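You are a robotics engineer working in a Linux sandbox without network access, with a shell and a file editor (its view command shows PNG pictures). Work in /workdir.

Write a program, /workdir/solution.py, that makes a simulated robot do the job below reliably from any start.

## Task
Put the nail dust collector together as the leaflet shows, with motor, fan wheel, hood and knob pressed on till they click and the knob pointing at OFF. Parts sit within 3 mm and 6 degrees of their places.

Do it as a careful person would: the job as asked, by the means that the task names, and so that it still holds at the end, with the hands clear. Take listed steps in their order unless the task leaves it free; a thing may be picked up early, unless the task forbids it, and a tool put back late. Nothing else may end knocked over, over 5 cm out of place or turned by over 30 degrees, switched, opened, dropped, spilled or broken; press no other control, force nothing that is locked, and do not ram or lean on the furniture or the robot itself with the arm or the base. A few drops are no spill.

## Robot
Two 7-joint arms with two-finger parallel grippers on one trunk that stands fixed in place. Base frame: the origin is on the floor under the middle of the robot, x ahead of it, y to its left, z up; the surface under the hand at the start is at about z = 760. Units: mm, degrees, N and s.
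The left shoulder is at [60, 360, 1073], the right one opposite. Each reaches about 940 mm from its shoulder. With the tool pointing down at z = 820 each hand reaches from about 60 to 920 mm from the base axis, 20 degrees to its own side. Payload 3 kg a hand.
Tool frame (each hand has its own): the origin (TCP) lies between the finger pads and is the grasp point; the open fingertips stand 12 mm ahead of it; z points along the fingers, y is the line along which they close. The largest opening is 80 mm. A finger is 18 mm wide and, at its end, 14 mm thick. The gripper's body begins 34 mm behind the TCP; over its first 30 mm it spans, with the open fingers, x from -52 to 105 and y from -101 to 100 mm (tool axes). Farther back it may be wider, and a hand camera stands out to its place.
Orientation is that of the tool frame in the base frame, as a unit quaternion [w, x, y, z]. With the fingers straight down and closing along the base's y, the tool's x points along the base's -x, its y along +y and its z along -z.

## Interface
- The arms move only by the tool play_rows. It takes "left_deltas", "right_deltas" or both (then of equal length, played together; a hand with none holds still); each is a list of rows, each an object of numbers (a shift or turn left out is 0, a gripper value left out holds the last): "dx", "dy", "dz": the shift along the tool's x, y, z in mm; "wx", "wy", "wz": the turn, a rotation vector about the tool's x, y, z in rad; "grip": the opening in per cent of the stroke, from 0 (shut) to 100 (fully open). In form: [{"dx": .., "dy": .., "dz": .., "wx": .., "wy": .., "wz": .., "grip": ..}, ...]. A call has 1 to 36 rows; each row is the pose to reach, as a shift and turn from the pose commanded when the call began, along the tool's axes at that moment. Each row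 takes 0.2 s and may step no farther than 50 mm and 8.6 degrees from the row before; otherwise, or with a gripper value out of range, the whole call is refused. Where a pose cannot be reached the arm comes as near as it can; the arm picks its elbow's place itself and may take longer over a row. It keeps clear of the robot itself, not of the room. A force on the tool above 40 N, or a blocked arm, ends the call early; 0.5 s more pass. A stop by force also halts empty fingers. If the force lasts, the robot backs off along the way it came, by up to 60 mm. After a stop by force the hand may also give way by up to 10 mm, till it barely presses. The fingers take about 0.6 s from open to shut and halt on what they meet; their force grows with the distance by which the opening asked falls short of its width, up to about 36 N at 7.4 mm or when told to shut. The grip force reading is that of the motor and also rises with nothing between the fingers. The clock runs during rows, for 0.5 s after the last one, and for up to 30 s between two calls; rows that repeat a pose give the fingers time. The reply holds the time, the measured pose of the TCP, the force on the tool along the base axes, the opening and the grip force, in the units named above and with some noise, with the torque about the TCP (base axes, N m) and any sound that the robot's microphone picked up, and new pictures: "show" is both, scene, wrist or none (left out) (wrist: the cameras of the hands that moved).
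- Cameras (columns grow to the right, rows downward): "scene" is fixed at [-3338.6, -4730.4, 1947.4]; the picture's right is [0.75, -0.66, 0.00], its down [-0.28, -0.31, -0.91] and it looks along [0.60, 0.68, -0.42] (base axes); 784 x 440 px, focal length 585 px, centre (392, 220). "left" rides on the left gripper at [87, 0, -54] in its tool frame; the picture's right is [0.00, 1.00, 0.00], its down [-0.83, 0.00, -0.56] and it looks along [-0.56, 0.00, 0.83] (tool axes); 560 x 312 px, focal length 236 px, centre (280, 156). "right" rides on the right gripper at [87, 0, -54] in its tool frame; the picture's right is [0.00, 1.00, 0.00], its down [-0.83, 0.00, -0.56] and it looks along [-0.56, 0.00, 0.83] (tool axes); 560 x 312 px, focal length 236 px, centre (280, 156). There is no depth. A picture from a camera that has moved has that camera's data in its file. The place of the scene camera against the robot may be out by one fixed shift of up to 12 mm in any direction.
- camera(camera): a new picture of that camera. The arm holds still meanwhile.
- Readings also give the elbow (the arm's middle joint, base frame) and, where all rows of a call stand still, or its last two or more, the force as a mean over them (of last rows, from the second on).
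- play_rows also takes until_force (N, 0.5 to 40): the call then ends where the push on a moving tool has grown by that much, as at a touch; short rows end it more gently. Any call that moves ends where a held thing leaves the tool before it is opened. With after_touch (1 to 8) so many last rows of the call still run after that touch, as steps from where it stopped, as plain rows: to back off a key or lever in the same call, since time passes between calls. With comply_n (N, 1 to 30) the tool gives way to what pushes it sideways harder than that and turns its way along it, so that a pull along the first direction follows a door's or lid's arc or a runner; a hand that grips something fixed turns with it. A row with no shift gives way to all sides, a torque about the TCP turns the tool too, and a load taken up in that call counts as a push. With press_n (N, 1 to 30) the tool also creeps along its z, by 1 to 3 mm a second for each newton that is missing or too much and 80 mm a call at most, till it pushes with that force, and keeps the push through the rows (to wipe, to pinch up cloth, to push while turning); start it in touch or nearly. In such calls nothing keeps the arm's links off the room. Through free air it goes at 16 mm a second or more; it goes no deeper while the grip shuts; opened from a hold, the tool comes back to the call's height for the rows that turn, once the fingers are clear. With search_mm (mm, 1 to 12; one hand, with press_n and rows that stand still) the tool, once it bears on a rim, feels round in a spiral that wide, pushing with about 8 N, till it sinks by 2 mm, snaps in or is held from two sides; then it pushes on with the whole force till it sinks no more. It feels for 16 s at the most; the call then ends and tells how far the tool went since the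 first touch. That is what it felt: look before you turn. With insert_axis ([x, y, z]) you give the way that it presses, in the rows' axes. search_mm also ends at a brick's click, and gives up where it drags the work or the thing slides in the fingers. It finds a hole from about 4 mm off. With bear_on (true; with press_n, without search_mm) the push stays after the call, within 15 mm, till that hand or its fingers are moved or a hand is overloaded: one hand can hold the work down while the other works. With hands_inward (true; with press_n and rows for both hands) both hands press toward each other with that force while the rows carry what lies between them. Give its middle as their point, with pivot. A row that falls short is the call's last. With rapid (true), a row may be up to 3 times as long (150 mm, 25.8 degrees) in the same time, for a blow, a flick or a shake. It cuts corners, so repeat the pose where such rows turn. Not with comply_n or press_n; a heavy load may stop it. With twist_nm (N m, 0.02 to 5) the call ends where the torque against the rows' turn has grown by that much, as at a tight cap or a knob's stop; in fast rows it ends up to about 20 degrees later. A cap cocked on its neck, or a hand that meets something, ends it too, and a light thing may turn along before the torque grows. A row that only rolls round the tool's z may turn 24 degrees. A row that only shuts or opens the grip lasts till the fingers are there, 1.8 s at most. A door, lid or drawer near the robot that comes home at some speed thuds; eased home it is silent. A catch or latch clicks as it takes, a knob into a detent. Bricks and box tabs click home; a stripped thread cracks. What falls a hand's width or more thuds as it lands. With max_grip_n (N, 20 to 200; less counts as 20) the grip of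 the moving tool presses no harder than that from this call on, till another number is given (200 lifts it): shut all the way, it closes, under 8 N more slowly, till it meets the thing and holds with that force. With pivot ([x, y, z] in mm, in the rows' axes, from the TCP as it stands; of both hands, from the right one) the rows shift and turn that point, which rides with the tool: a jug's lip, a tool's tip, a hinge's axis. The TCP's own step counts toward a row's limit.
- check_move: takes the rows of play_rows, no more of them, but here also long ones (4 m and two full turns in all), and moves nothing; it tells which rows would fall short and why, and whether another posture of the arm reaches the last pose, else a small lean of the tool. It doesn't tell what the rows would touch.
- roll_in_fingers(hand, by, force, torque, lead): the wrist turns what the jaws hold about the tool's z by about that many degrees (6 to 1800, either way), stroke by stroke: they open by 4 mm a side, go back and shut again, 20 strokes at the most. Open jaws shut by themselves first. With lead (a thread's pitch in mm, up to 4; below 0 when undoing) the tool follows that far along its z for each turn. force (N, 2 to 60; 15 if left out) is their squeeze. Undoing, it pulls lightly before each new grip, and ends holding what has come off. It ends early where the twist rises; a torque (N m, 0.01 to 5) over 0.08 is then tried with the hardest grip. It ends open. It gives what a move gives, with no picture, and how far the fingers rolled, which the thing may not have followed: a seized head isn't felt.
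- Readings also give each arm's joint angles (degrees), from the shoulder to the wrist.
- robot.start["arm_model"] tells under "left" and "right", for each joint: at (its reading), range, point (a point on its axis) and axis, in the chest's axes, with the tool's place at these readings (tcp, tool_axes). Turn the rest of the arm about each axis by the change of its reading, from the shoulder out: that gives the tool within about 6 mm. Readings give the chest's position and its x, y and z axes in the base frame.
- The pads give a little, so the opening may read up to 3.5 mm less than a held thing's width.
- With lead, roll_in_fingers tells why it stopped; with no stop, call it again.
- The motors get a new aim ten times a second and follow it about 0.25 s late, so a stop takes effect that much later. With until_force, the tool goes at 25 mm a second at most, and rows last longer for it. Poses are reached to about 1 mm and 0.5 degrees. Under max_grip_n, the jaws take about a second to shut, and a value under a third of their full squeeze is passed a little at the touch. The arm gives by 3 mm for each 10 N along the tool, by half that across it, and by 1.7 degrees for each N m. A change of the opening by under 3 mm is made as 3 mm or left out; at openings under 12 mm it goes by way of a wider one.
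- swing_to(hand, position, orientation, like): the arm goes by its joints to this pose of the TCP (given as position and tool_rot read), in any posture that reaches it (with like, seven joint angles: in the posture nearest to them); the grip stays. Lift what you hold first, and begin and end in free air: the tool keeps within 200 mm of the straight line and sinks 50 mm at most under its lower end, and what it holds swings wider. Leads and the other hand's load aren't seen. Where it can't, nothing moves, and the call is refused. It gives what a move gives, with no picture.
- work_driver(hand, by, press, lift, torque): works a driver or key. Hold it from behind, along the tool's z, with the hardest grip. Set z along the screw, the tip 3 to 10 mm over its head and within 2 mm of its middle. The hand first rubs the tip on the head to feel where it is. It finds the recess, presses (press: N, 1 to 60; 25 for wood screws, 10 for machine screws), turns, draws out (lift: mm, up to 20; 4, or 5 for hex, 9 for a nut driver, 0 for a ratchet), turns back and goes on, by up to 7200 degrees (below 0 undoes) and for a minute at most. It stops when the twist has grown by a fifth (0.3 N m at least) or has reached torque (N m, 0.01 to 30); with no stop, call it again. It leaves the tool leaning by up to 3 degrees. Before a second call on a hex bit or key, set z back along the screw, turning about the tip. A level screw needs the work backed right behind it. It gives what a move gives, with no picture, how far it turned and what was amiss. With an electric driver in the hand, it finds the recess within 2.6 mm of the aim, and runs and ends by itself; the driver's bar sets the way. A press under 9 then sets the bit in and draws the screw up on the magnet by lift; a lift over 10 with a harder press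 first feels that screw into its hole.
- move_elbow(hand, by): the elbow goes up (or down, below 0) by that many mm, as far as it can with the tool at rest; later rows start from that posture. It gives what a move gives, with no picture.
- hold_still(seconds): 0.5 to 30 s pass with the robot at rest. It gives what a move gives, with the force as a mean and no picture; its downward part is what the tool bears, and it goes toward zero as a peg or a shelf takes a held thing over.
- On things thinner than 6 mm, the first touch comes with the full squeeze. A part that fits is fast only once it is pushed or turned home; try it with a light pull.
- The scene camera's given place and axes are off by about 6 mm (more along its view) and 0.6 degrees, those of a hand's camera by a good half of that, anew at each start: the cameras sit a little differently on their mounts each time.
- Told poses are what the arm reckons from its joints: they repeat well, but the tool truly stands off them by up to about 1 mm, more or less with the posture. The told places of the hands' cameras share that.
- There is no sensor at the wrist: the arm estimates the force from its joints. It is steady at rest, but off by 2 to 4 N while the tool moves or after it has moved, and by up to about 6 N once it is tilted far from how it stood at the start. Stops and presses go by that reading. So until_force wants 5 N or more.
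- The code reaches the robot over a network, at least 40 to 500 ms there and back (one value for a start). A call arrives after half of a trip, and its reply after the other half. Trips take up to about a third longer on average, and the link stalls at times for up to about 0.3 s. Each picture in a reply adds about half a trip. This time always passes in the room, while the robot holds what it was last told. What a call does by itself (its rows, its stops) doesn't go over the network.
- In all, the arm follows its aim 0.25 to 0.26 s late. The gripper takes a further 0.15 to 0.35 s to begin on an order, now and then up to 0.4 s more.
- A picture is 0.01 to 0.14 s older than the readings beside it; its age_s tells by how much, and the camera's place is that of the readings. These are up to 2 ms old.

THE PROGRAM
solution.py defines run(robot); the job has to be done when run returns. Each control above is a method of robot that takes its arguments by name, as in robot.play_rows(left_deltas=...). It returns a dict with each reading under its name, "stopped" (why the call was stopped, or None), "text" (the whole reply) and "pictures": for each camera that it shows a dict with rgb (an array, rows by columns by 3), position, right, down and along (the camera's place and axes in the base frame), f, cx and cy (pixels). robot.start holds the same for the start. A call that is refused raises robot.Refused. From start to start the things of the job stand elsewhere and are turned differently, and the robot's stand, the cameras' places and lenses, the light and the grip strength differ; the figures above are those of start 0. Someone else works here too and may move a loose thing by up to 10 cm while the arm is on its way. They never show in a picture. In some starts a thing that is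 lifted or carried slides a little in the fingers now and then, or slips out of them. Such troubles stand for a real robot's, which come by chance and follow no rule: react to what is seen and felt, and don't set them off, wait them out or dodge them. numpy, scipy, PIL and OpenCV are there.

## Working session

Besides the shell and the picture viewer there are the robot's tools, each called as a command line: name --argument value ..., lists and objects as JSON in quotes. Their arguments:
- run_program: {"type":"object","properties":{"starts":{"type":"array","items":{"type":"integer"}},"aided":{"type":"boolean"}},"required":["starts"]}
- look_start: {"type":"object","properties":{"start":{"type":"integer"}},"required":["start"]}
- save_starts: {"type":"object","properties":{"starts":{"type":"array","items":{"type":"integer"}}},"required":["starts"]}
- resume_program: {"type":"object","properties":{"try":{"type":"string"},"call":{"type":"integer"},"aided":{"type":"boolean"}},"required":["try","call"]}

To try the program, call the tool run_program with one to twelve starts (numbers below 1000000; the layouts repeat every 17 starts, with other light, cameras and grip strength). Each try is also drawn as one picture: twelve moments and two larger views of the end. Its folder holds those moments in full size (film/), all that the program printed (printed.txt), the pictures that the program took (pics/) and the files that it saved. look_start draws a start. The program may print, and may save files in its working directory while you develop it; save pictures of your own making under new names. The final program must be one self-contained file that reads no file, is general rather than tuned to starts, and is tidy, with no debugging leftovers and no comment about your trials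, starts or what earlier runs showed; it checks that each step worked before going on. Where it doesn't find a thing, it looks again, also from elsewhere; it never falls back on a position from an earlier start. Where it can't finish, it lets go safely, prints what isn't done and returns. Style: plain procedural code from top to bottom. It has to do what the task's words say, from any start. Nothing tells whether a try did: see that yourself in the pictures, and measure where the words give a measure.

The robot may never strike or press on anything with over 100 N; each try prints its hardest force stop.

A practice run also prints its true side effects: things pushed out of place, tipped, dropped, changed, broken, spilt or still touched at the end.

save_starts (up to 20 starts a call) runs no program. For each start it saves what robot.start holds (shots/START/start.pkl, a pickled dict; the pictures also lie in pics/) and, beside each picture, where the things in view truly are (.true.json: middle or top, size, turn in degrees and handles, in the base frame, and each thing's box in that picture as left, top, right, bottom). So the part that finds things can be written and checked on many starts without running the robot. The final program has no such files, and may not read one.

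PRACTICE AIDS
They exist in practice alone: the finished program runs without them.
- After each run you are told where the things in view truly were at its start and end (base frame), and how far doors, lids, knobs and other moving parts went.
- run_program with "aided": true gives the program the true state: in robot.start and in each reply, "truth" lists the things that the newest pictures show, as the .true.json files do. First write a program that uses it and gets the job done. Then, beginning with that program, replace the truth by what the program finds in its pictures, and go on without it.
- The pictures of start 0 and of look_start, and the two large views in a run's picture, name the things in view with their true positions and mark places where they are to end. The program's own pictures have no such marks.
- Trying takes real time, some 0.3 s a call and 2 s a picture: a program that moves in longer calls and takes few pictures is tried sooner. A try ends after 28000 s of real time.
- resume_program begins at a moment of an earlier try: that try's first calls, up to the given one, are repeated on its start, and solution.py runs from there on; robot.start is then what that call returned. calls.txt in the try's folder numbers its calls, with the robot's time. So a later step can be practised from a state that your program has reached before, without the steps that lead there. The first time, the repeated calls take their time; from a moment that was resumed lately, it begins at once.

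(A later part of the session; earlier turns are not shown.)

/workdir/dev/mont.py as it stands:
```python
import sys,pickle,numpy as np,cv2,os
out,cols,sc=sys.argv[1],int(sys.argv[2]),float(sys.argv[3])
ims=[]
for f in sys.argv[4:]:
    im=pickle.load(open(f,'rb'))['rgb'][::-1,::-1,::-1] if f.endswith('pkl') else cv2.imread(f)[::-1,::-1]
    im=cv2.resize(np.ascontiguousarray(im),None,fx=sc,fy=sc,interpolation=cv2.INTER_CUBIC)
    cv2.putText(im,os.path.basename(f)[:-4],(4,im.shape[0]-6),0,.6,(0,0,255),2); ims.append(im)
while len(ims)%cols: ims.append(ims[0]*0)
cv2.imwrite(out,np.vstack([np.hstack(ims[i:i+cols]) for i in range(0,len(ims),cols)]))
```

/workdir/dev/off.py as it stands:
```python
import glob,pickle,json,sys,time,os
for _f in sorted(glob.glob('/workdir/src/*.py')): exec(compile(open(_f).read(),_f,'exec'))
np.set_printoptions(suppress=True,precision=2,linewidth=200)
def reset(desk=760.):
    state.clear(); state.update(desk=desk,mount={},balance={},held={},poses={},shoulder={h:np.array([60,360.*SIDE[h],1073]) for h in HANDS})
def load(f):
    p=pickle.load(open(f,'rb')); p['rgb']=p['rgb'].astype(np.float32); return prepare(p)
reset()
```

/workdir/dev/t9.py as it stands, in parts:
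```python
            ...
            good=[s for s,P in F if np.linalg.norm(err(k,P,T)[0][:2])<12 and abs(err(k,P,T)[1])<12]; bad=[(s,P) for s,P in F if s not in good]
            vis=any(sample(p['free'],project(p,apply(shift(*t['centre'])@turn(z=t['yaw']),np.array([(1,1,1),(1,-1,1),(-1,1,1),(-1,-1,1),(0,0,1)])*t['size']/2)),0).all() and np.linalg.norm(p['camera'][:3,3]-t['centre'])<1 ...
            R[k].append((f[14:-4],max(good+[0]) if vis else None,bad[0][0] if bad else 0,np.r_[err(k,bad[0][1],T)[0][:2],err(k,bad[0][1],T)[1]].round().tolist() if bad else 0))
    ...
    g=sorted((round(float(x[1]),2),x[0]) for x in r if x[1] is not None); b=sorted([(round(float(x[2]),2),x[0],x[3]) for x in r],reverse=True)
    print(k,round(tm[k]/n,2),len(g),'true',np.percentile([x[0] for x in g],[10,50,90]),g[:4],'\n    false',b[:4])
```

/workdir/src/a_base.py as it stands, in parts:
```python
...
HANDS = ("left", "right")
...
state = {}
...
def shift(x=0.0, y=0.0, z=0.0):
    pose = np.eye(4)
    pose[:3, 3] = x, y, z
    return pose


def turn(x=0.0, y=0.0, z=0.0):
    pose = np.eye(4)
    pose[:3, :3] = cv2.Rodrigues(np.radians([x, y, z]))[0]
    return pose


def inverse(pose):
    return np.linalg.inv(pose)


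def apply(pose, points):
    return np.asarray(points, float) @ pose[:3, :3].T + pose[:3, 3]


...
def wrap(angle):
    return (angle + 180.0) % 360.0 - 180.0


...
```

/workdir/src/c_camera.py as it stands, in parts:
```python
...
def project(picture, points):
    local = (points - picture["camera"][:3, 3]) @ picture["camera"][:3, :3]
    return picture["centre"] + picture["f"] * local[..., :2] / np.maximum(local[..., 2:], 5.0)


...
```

View /workdir/out/a.png

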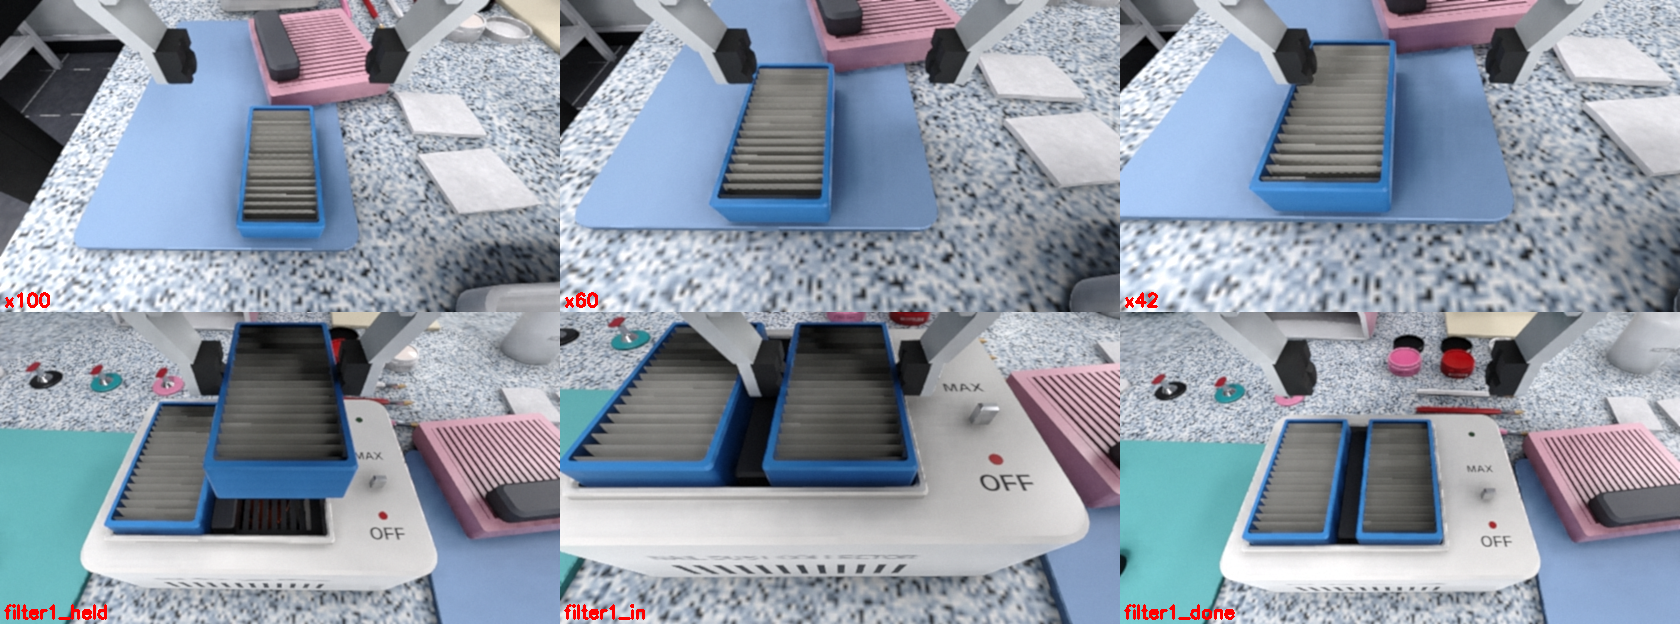

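```bash
cd /workdir && cat > dev/truths.py <<'E'
import json,glob,numpy as np,os
def truths():
    out={}
    for s in sorted(int(x) for x in os.listdir('/workdir/shots')):
        T={}
        for f in glob.glob(f'/workdir/shots/{s}/pics/*.true.json'):
            d=json.load(open(f))
            for t in (d if isinstance(d,list) else d.get('things',[])):
                T[t['name']+(str(t['centre'][:2]) if any(w in t['name'] for w in('filter','nail','brush')) else '')]=t
        out[s]=T
    return out
if __name__=='__main__':
  for s,T in sorted(truths().items(),key=lambda x:(x[0]%17,x[0])):
    def d(t):
        c=np.array(t['centre'][:2])
        if 'housing' in t['name']: c=c-21.5*np.array([np.cos(np.radians(t['yaw'])),np.sin(np.radians(t['yaw']))])
        return '%3.0f/%3.0f'%(np.hypot(*(c-[60,360]))/10,np.hypot(*(c-[60,-360]))/10)
    print(s%17,s,' '.join(f"{k.split()[1][:1]}{d(t).replace(' ','')}" for k,t in sorted(T.items()) if any(w in k for w in('housing','fan','filter','hood','knob'))))
E
python3 dev/truths.py
```

```text
0 0 c73/70 g68/98 m61/78 w70/85 c96/59 c103/70 h90/68 k59/84
0 34 c73/70 g68/98 m61/78 w70/85 c96/59 c103/70 h90/68 k59/84
1 1 c54/82 g56/109 m51/91 w59/99 c79/68 c85/75 h75/79 k54/102
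1 35 c54/82 g56/109 m51/91 w59/99 c79/68 c85/75 h75/79 k54/102
2 2 c79/61 g69/87 m66/65 w74/77 c87/42 c102/58 h91/58 k59/77
2 36 c52/86 g43/106 m38/87 w46/99 c64/70 c78/86 h65/85
3 3 c63/89 g57/108 m54/91 w63/100 c82/69 c89/80 h79/88 k52/96
3 37 c63/89 g57/108 m54/91 w63/100 c82/69 c89/80 h79/88 k52/96
3 54 c63/89 g57/108 m54/91 w63/100 c82/69 c89/80 h79/88 k52/96
3 71 c63/89 g57/108 m54/91 w63/100 c82/69 c89/80 h79/88 k52/96
4 4 c63/89 g59/108 m51/93 w62/102 c79/68 c91/83 h73/75 k50/99
4 38 c90/62 g87/84 m79/68 w90/76 c100/41 c113/56 h96/47 k78/76
4 55 c90/62 g87/84 m79/68 w90/76 c100/41 c113/56 h96/47 k78/76
4 72 c90/62 g87/84 m79/68 w90/76 c100/41 c113/56 h96/47 k78/76
4 89 c90/62 g87/84 m79/68 w90/76 c100/41 c113/56 h96/47 k78/76
4 106 c90/62 g87/84 m79/68 w90/76 c100/41 c113/56 h96/47 k78/76
5 5 c82/76 g74/98 m74/82 w82/91 c96/55 c104/65 h91/64 k73/88
5 39 c82/76 g74/98 m74/82 w82/91 c96/55 c104/65 h91/64 k73/88
6 6 c69/73 g65/98 m59/79 w67/86 c85/47 c91/57 h85/65 k58/83
6 23 c69/73 g65/98 m59/79 w67/86 c85/47 c91/57 h85/65 k58/83
6 40 c69/73 g65/98 m59/79 w67/86 c85/47 c91/57 h85/65 k58/83
7 7 c67/79 g72/106 m57/83 w67/93 c78/55 c88/69 h73/67 k59/93
7 24 c67/79 g72/106 m57/83 w67/93 c78/55 c88/69 h73/67 k59/93
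7 41 c67/79 g72/106 m57/83 w67/93 c78/55 c88/69 h73/67 k59/93
8 8 c63/81 g67/108 m51/87 w61/95 c83/61 c89/72 h75/69 k51/93
8 25 c63/81 g67/108 m51/87 w61/95 c83/61 c89/72 h75/69 k51/93
8 42 c63/81 g68/108 m51/87 w61/95 c83/61 c89/72 h75/69 k51/93
9 9 c68/72 g59/96 m54/75 w61/83 c86/50 c95/63 h77/57 k52/80
9 26 c68/72 g59/96 m54/75 w61/83 c86/50 c95/63 h77/57 k52/80
9 43 c68/72 g59/96 m54/75 w61/83 c86/50 c95/63 h77/57 k52/80
10 10 c37/90 g50/119 w43/106 c65/83 c70/91 h54/85
10 44 c37/90 g51/119 m33/97 w43/106 c65/83 c70/91 h54/85
10 61 c37/90 g51/119 m33/97 w43/106 c65/83 c70/91 h54/85
10 78 c37/90 g51/119 m33/97 w43/106 c65/83 c70/91 h54/85
10 95 c37/90 g50/119 m33/97 w43/106 c65/83 c70/91 h54/85
10 112 c37/90 g51/119 m33/97 w43/106 c65/83 c70/91 h54/85
11 11 c64/69 g57/92 m58/78 w67/88 c87/51 c93/60 h84/64 k58/83
11 28 c64/69 g57/92 m58/78 w67/88 c87/51 c93/60 h84/64 k58/83
11 45 c64/69 g57/92 m58/78 w67/88 c87/51 c93/60 h84/64 k58/83
12 12 c82/71 g83/100 m75/79 w84/87 c100/56 c110/69 h94/64 k73/84
12 46 c82/71 g83/100 m75/79 w84/87 c100/56 c110/69 h94/64 k73/84
12 63 c82/71 g83/100 m75/79 w84/87 c100/56 c110/69 h94/64 k73/84
12 80 c82/71 g83/100 m75/79 w84/87 c100/56 c110/69 h94/64 k73/84
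13 13 c80/81 g77/104 m71/85 w80/94 c94/61 c106/77 h88/69 k69/90
13 30 c80/81 g77/104 m71/85 w80/94 c94/61 c106/77 h88/69 k69/90
13 47 c80/81 g77/104 m71/85 w80/94 c94/61 c106/77 h88/69 k69/90
14 14 c60/93 g61/116 m55/101 w65/110 c73/70 c83/81 h71/82 k54/104
14 31 c60/93 g61/116 m55/101 w65/110 c73/70 c83/81 h71/82 k54/104
14 48 c60/93 g61/116 m55/101 w65/110 c73/70 c83/81 h71/82 k54/104
14 65 c60/93 g61/116 m55/101 w65/110 c73/70 c83/81 h71/82 k54/104
14 82 c60/93 g61/116 m55/101 w65/110 c73/70 c83/81 h71/82 k54/104
15 15 c60/85 g64/111 m50/89 w59/100 c73/58 c83/69 h71/72 k51/95
15 32 c60/85 g64/111 m50/89 w59/100 c73/58 c83/69 h71/72 k51/95
15 49 c60/85 g64/111 m50/89 w59/100 c73/58 c83/69 h71/72 k51/95
16 16 c76/80 g80/108 m69/90 w79/98 c91/62 c103/77 h89/73 k71/100
16 33 c76/80 g80/108 m69/90 w79/98 c91/62 c103/77 h89/73 k71/100
16 50 c76/80 g80/108 m69/90 w79/98 c91/62 c103/77 h89/74 k71/100
```

```bash
cd /workdir && python3 dev/mont.py out/a.png 3 1 runs/008_start{18,19,20,22,27,29}/guard1.pkl runs/008_start{19,20,27}/s0.pkl; python3 - <<'E'
exec(open('dev/off.py').read()); sys.path.insert(0,'dev'); from truths import truths
TT=truths()
for s in list(range(17))+[36,38]:
    T=TT[s]
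    try: L=T['dust collector leaflet']; g=T['fan guard']; b=T['teal parts board']
    except KeyError as e: print(s,e); continue
    F=inverse(shift(*L['centre'])@turn(z=L['yaw']))
    print(s,'guard',apply(F,g['centre'])[:2]-[210,0],'rel yaw',round((g['yaw']-L['yaw']+90)%180-90),'tilt',g['tilt'],'board',apply(F,b['centre'])[:2]-[345,0],wrap(b['yaw']-L['yaw']), 'knob',apply(F,T['speed knob']['centre'])[:2]-[210,0] if 'speed knob' in T else '')
E
```

```text
0 'dust collector leaflet'
1 'dust collector leaflet'
2 'dust collector leaflet'
3 'dust collector leaflet'
4 'dust collector leaflet'
5 'dust collector leaflet'
6 'dust collector leaflet'
7 'dust collector leaflet'
8 'dust collector leaflet'
9 'dust collector leaflet'
10 'dust collector leaflet'
11 'dust collector leaflet'
12 'dust collector leaflet'
13 'dust collector leaflet'
14 'dust collector leaflet'
15 'dust collector leaflet'
16 'dust collector leaflet'
36 'dust collector leaflet'
38 'dust collector leaflet'
```

View /workdir/out/a.png

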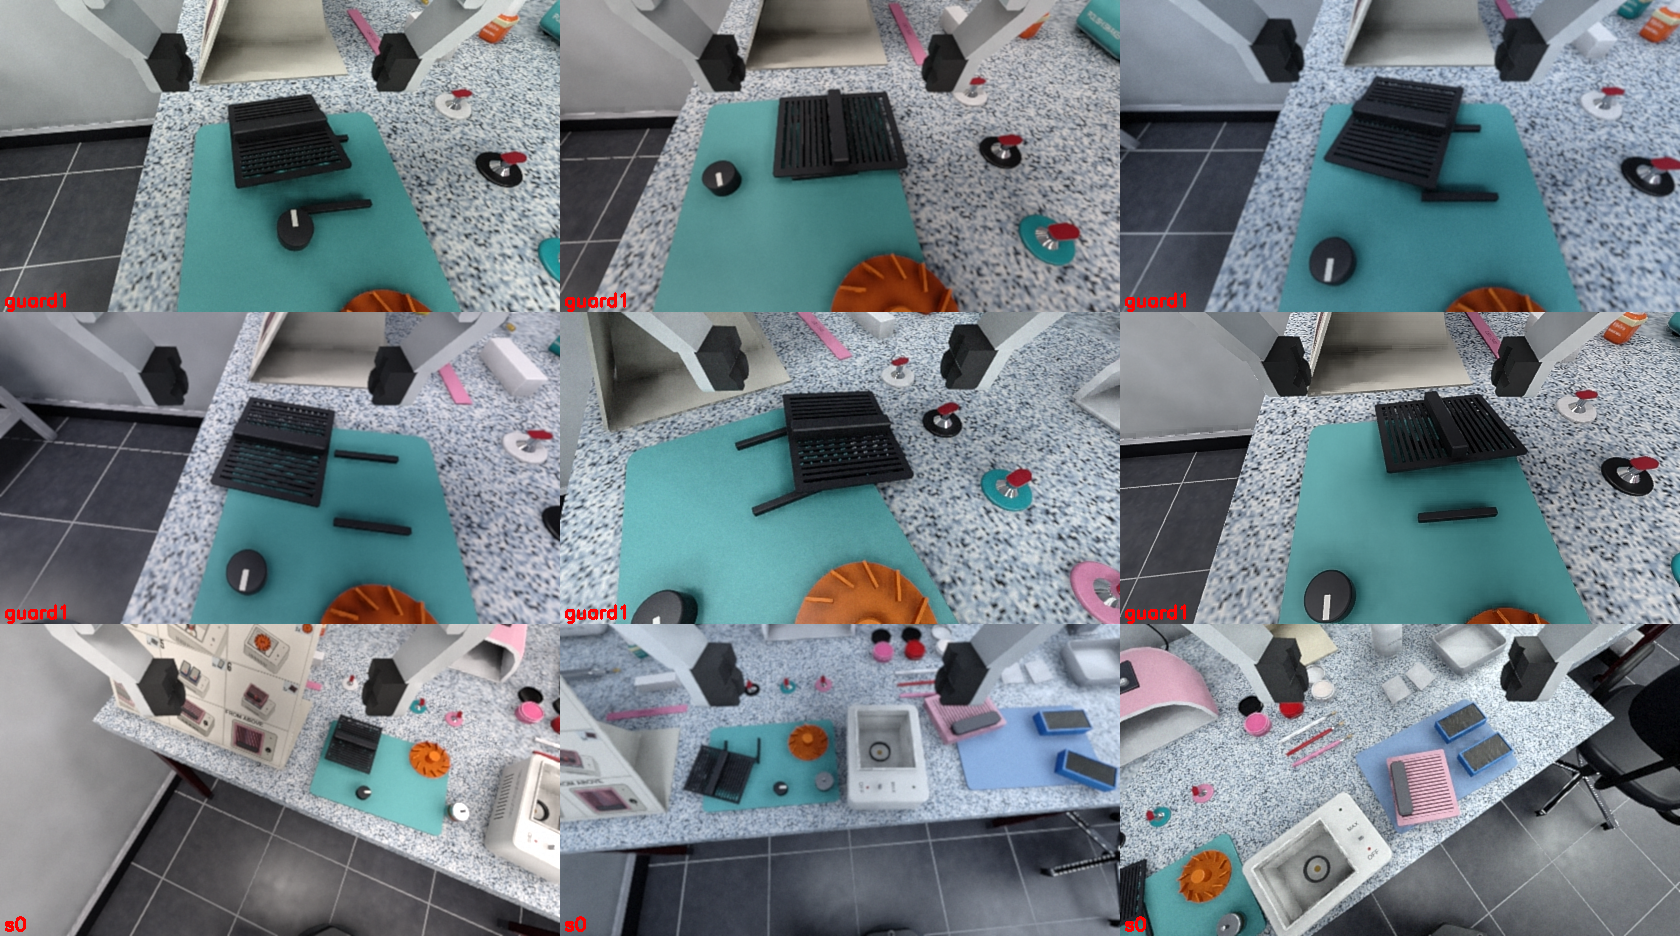

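```bash
cd /workdir && python3 - <<'E'
exec(open('dev/off.py').read())
ims=[]
for d in sorted(glob.glob('runs/00[68]*')):
    T=json.load(open(d+'/truth.json'))
    try: L=T['dust collector leaflet']; g=T['fan guard']; b=T['teal parts board']
    except KeyError as e: print(d,e); continue
    P=shift(*L['centre'][:2],L['foot_top_z'][0])@turn(z=L['yaw']); F=inverse(P)
    print(d,'guard',apply(F,g['centre'])[:2]-[210,0],'rel yaw',round((g['yaw']-L['yaw']+90)%180-90),'tilt',g['tilt'],'board',apply(F,b['centre'])[:2]-[345,0],wrap(b['yaw']-L['yaw']), 'knob',apply(F,T['speed knob']['centre'])[:2]-[210,0],'sh',apply(F,[60,360,0])[:2]-[210,0])
    if d[-2:] in('18','19','20'):
        reset(); M=pickle.load(open(d+'/mounts.pk','rb')); state['mount']={h:M[h][0] for h in HANDS}
        p=load(d+'/s0.pkl'); im=p['rgb'].astype(np.uint8)[:,:,::-1].copy()
        for pts in ([(210,96,0),(210,-96,0),(210,43,265),(100,43,265)],[(210,-96,0),(100,-96,0)]):
            cv2.polylines(im,[project(p,apply(P,pts)).round().astype(np.int32)],False,(0,0,255),1)
        cv2.imwrite(f'out/l{d[-2:]}.png',im)
E
python3 dev/mont.py out/a.png 3 1 out/l{18,19,20}.png runs/005_start6/g{0,2,4}.pkl
```

```text
runs/006_start17 guard [99.82 46.64] rel yaw -78 tilt 6 board [52.12 19.62] 2.0 knob [209.62 -41.36] sh [ 154.1  -632.41]
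runs/008_start18 guard [94.68 -0.55] rel yaw 6 tilt 10 board [70.84  9.7 ] 1.0 knob [194.37   0.04] sh [ 233.   -539.48]
runs/008_start19 guard [121.07  24.09] rel yaw -88 tilt 0 board [ 62.75 -14.65] 3.0 knob [171.14 -77.24] sh [ 112.29 -662.48]
runs/008_start20 guard [100.77 -26.33] rel yaw -20 tilt 6 board [69.18 -7.45] 0.0 knob [223.76 -69.64] sh [ 185.45 -587.36]
runs/008_start21 guard [112.72   5.03] rel yaw -1 tilt 0 board [ 38.63 -24.46] -1.0 knob [146.86 -86.1 ] sh [ 154.31 -867.  ]
runs/008_start22 guard [104.15 -44.66] rel yaw -8 tilt 0 board [75.61  7.62] -2.0 knob [228.03 -55.13] sh [ 186.39 -782.69]
runs/008_start27 guard [106.25 114.43] rel yaw -12 tilt 8 board [42.91 20.21] -1.0 knob [198.1  -42.38] sh [ 252.59 -368.87]
runs/008_start29 guard [70.86 45.23] rel yaw -86 tilt 10 board [52.88 10.33] -1.0 knob [206.64 -51.94] sh [ 149.54 -781.58]
```

View /workdir/out/a.png

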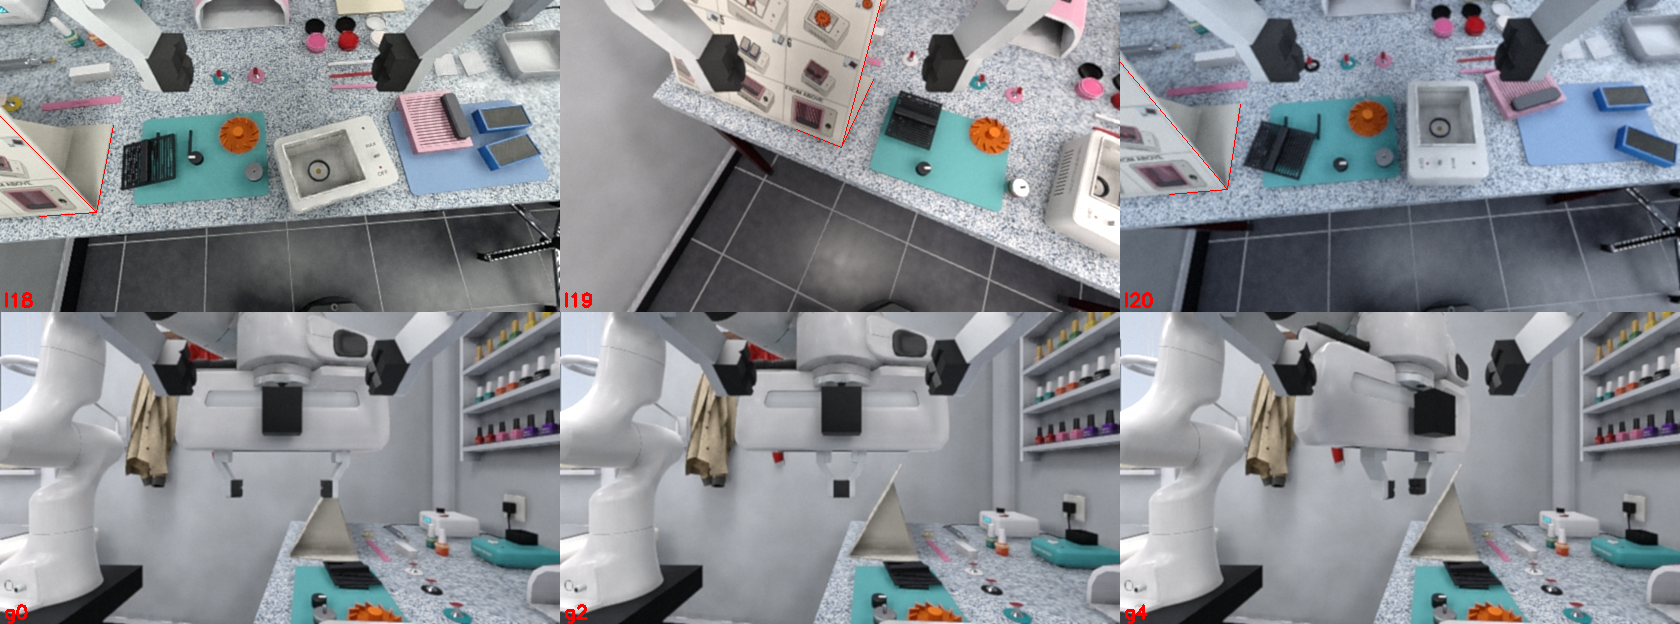

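```bash
cd /workdir && sed -i "s/np.percentile(\[x\[0\] for x in g\],/np.percentile([x[0] for x in g] or [0],/; s/0).all() and np.linalg/0).mean()>.7 and np.linalg/" dev/t9.py && (timeout 500 python3 dev/t9.py 'cl?' motor guard knob housing > out/1.txt & timeout 500 python3 dev/t9.py '[mkg]???*' motor guard knob > out/2.txt; wait); cat out/1.txt out/2.txt
python3 - <<'E'
import pickle,cv2,numpy as np,glob,json
exec(open('dev/off.py').read())
tiles=[]
for d in sorted(glob.glob('runs/00[68]*')):
    reset(); M=pickle.load(open(d+'/mounts.pk','rb')); T=json.load(open(d+'/truth.json')); state['mount']={h:M[h][0] for h in HANDS}
    row=[]
    for n in('s0','cl0','cl1','cl2','cl3','cl4','cl5','motor','knob','wheel'):
        p=load(f'{d}/{n}.pkl'); c=np.array(T['fan motor']['centre']); u=project(p,c); r=40*236/np.linalg.norm(p['camera'][:3,3]-c)
        s=70/r; row.append(cv2.warpAffine(p['rgb'],np.array([[-s,0,70+s*u[0]],[0,-s,70+s*u[1]]]),(140,140),flags=cv2.INTER_CUBIC))
    tiles.append(np.hstack(row))
cv2.imwrite('out/a.png',np.vstack(tiles)[:,:,::-1])
E
```

```text
motor 0.14 46 true [0.   0.   0.58] [(0.0, '17/cl0'), (0.0, '17/cl2'), (0.0, '18/cl0'), (0.0, '18/cl2')] 
    false [(0.3, '21/cl0', [54.0, -248.0, 0.0]), (0.29, '17/cl4', [-18.0, -230.0, 0.0]), (0.29, '17/cl0', [21.0, -264.0, 0.0]), (0.27, '29/cl0', [172.0, 226.0, 0.0])]
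guard 0.37 8 true [0.46 0.66 0.82] [(0.38, '18/cl0'), (0.49, '27/cl2'), (0.64, '29/cl0'), (0.66, '22/cl2')] 
    false [(0.81, '27/cl0', [121.0, -565.0, -79.0]), (0.68, '22/cl1', [-21.0, -7.0, 89.0]), (0.64, '21/cl2', [-20.0, -37.0, 1.0]), (0.64, '19/cl3', [-244.0, -53.0, 89.0])]
knob 0.13 33 true [0. 1. 1.] [(0.0, '18/cl5'), (0.0, '20/cl5'), (0.0, '22/cl5'), (0.0, '27/cl5')] 
    false [(0.66, '19/cl5', [-2.0, 1.0, -149.0]), (0.57, '18/cl5', [0.0, -1.0, 49.0]), (0.49, '18/cl4', [17.0, -146.0, 101.0]), (0.45, '21/cl0', [-269.0, -503.0, -150.0])]
housing 0.58 27 true [0.63 0.79 0.89] [(0.35, '27/cl5'), (0.55, '22/cl5'), (0.62, '17/cl4'), (0.63, '29/cl4')] 
    false [(0.36, '17/cl5', [101.0, 63.0, -90.0]), (0.35, '29/cl3', [-3.0, -31.0, -2.0]), (0.3, '17/cl2', [7.0, -29.0, 0.0]), (0.28, '21/cl0', [-13.0, -28.0, 1.0])]
motor 0.08 22 true [0.08 0.44 0.71] [(0.0, '21/guard1'), (0.0, '22/motor'), (0.07, '20/motor'), (0.19, '18/motor')] 
    false [(0.28, '27/guard1', [-179.0, 180.0, -0.0]), (0.23, '21/guard1', [139.0, 233.0, -0.0]), (0.21, '18/guard1', [-89.0, 288.0, 0.0]), (0.18, '29/guard1', [173.0, 222.0, 0.0])]
guard 0.14 20 true [0.41 0.76 0.8 ] [(0.0, '18/guard1'), (0.0, '18/knob'), (0.45, '18/guard0'), (0.51, '20/guard1')] 
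    false [(0.7, '19/guard1', [-220.0, 14.0, 85.0]), (0.67, '22/motor', [-18.0, -8.0, 89.0]), (0.57, '29/motor', [-7.0, 9.0, -90.0]), (0.55, '29/guard1', [-236.0, 3.0, 85.0])]
knob 0.09 27 true [0.75 0.97 1.  ] [(0.52, '18/guard0'), (0.59, '18/guard1'), (0.7, '18/knob'), (0.78, '19/knob')] 
    false [(0.42, '20/motor', [-40.0, -226.0, -132.0]), (0.39, '17/knob', [-101.0, -118.0, -156.0]), (0.38, '29/guard1', [229.0, -0.0, 126.0]), (0.38, '17/guard0', [227.0, 40.0, 111.0])][ WARN:0@0.953] global loadsave.cpp:1063 imwrite_ Unsupported depth image for selected encoder is fallbacked to CV_8U.
```

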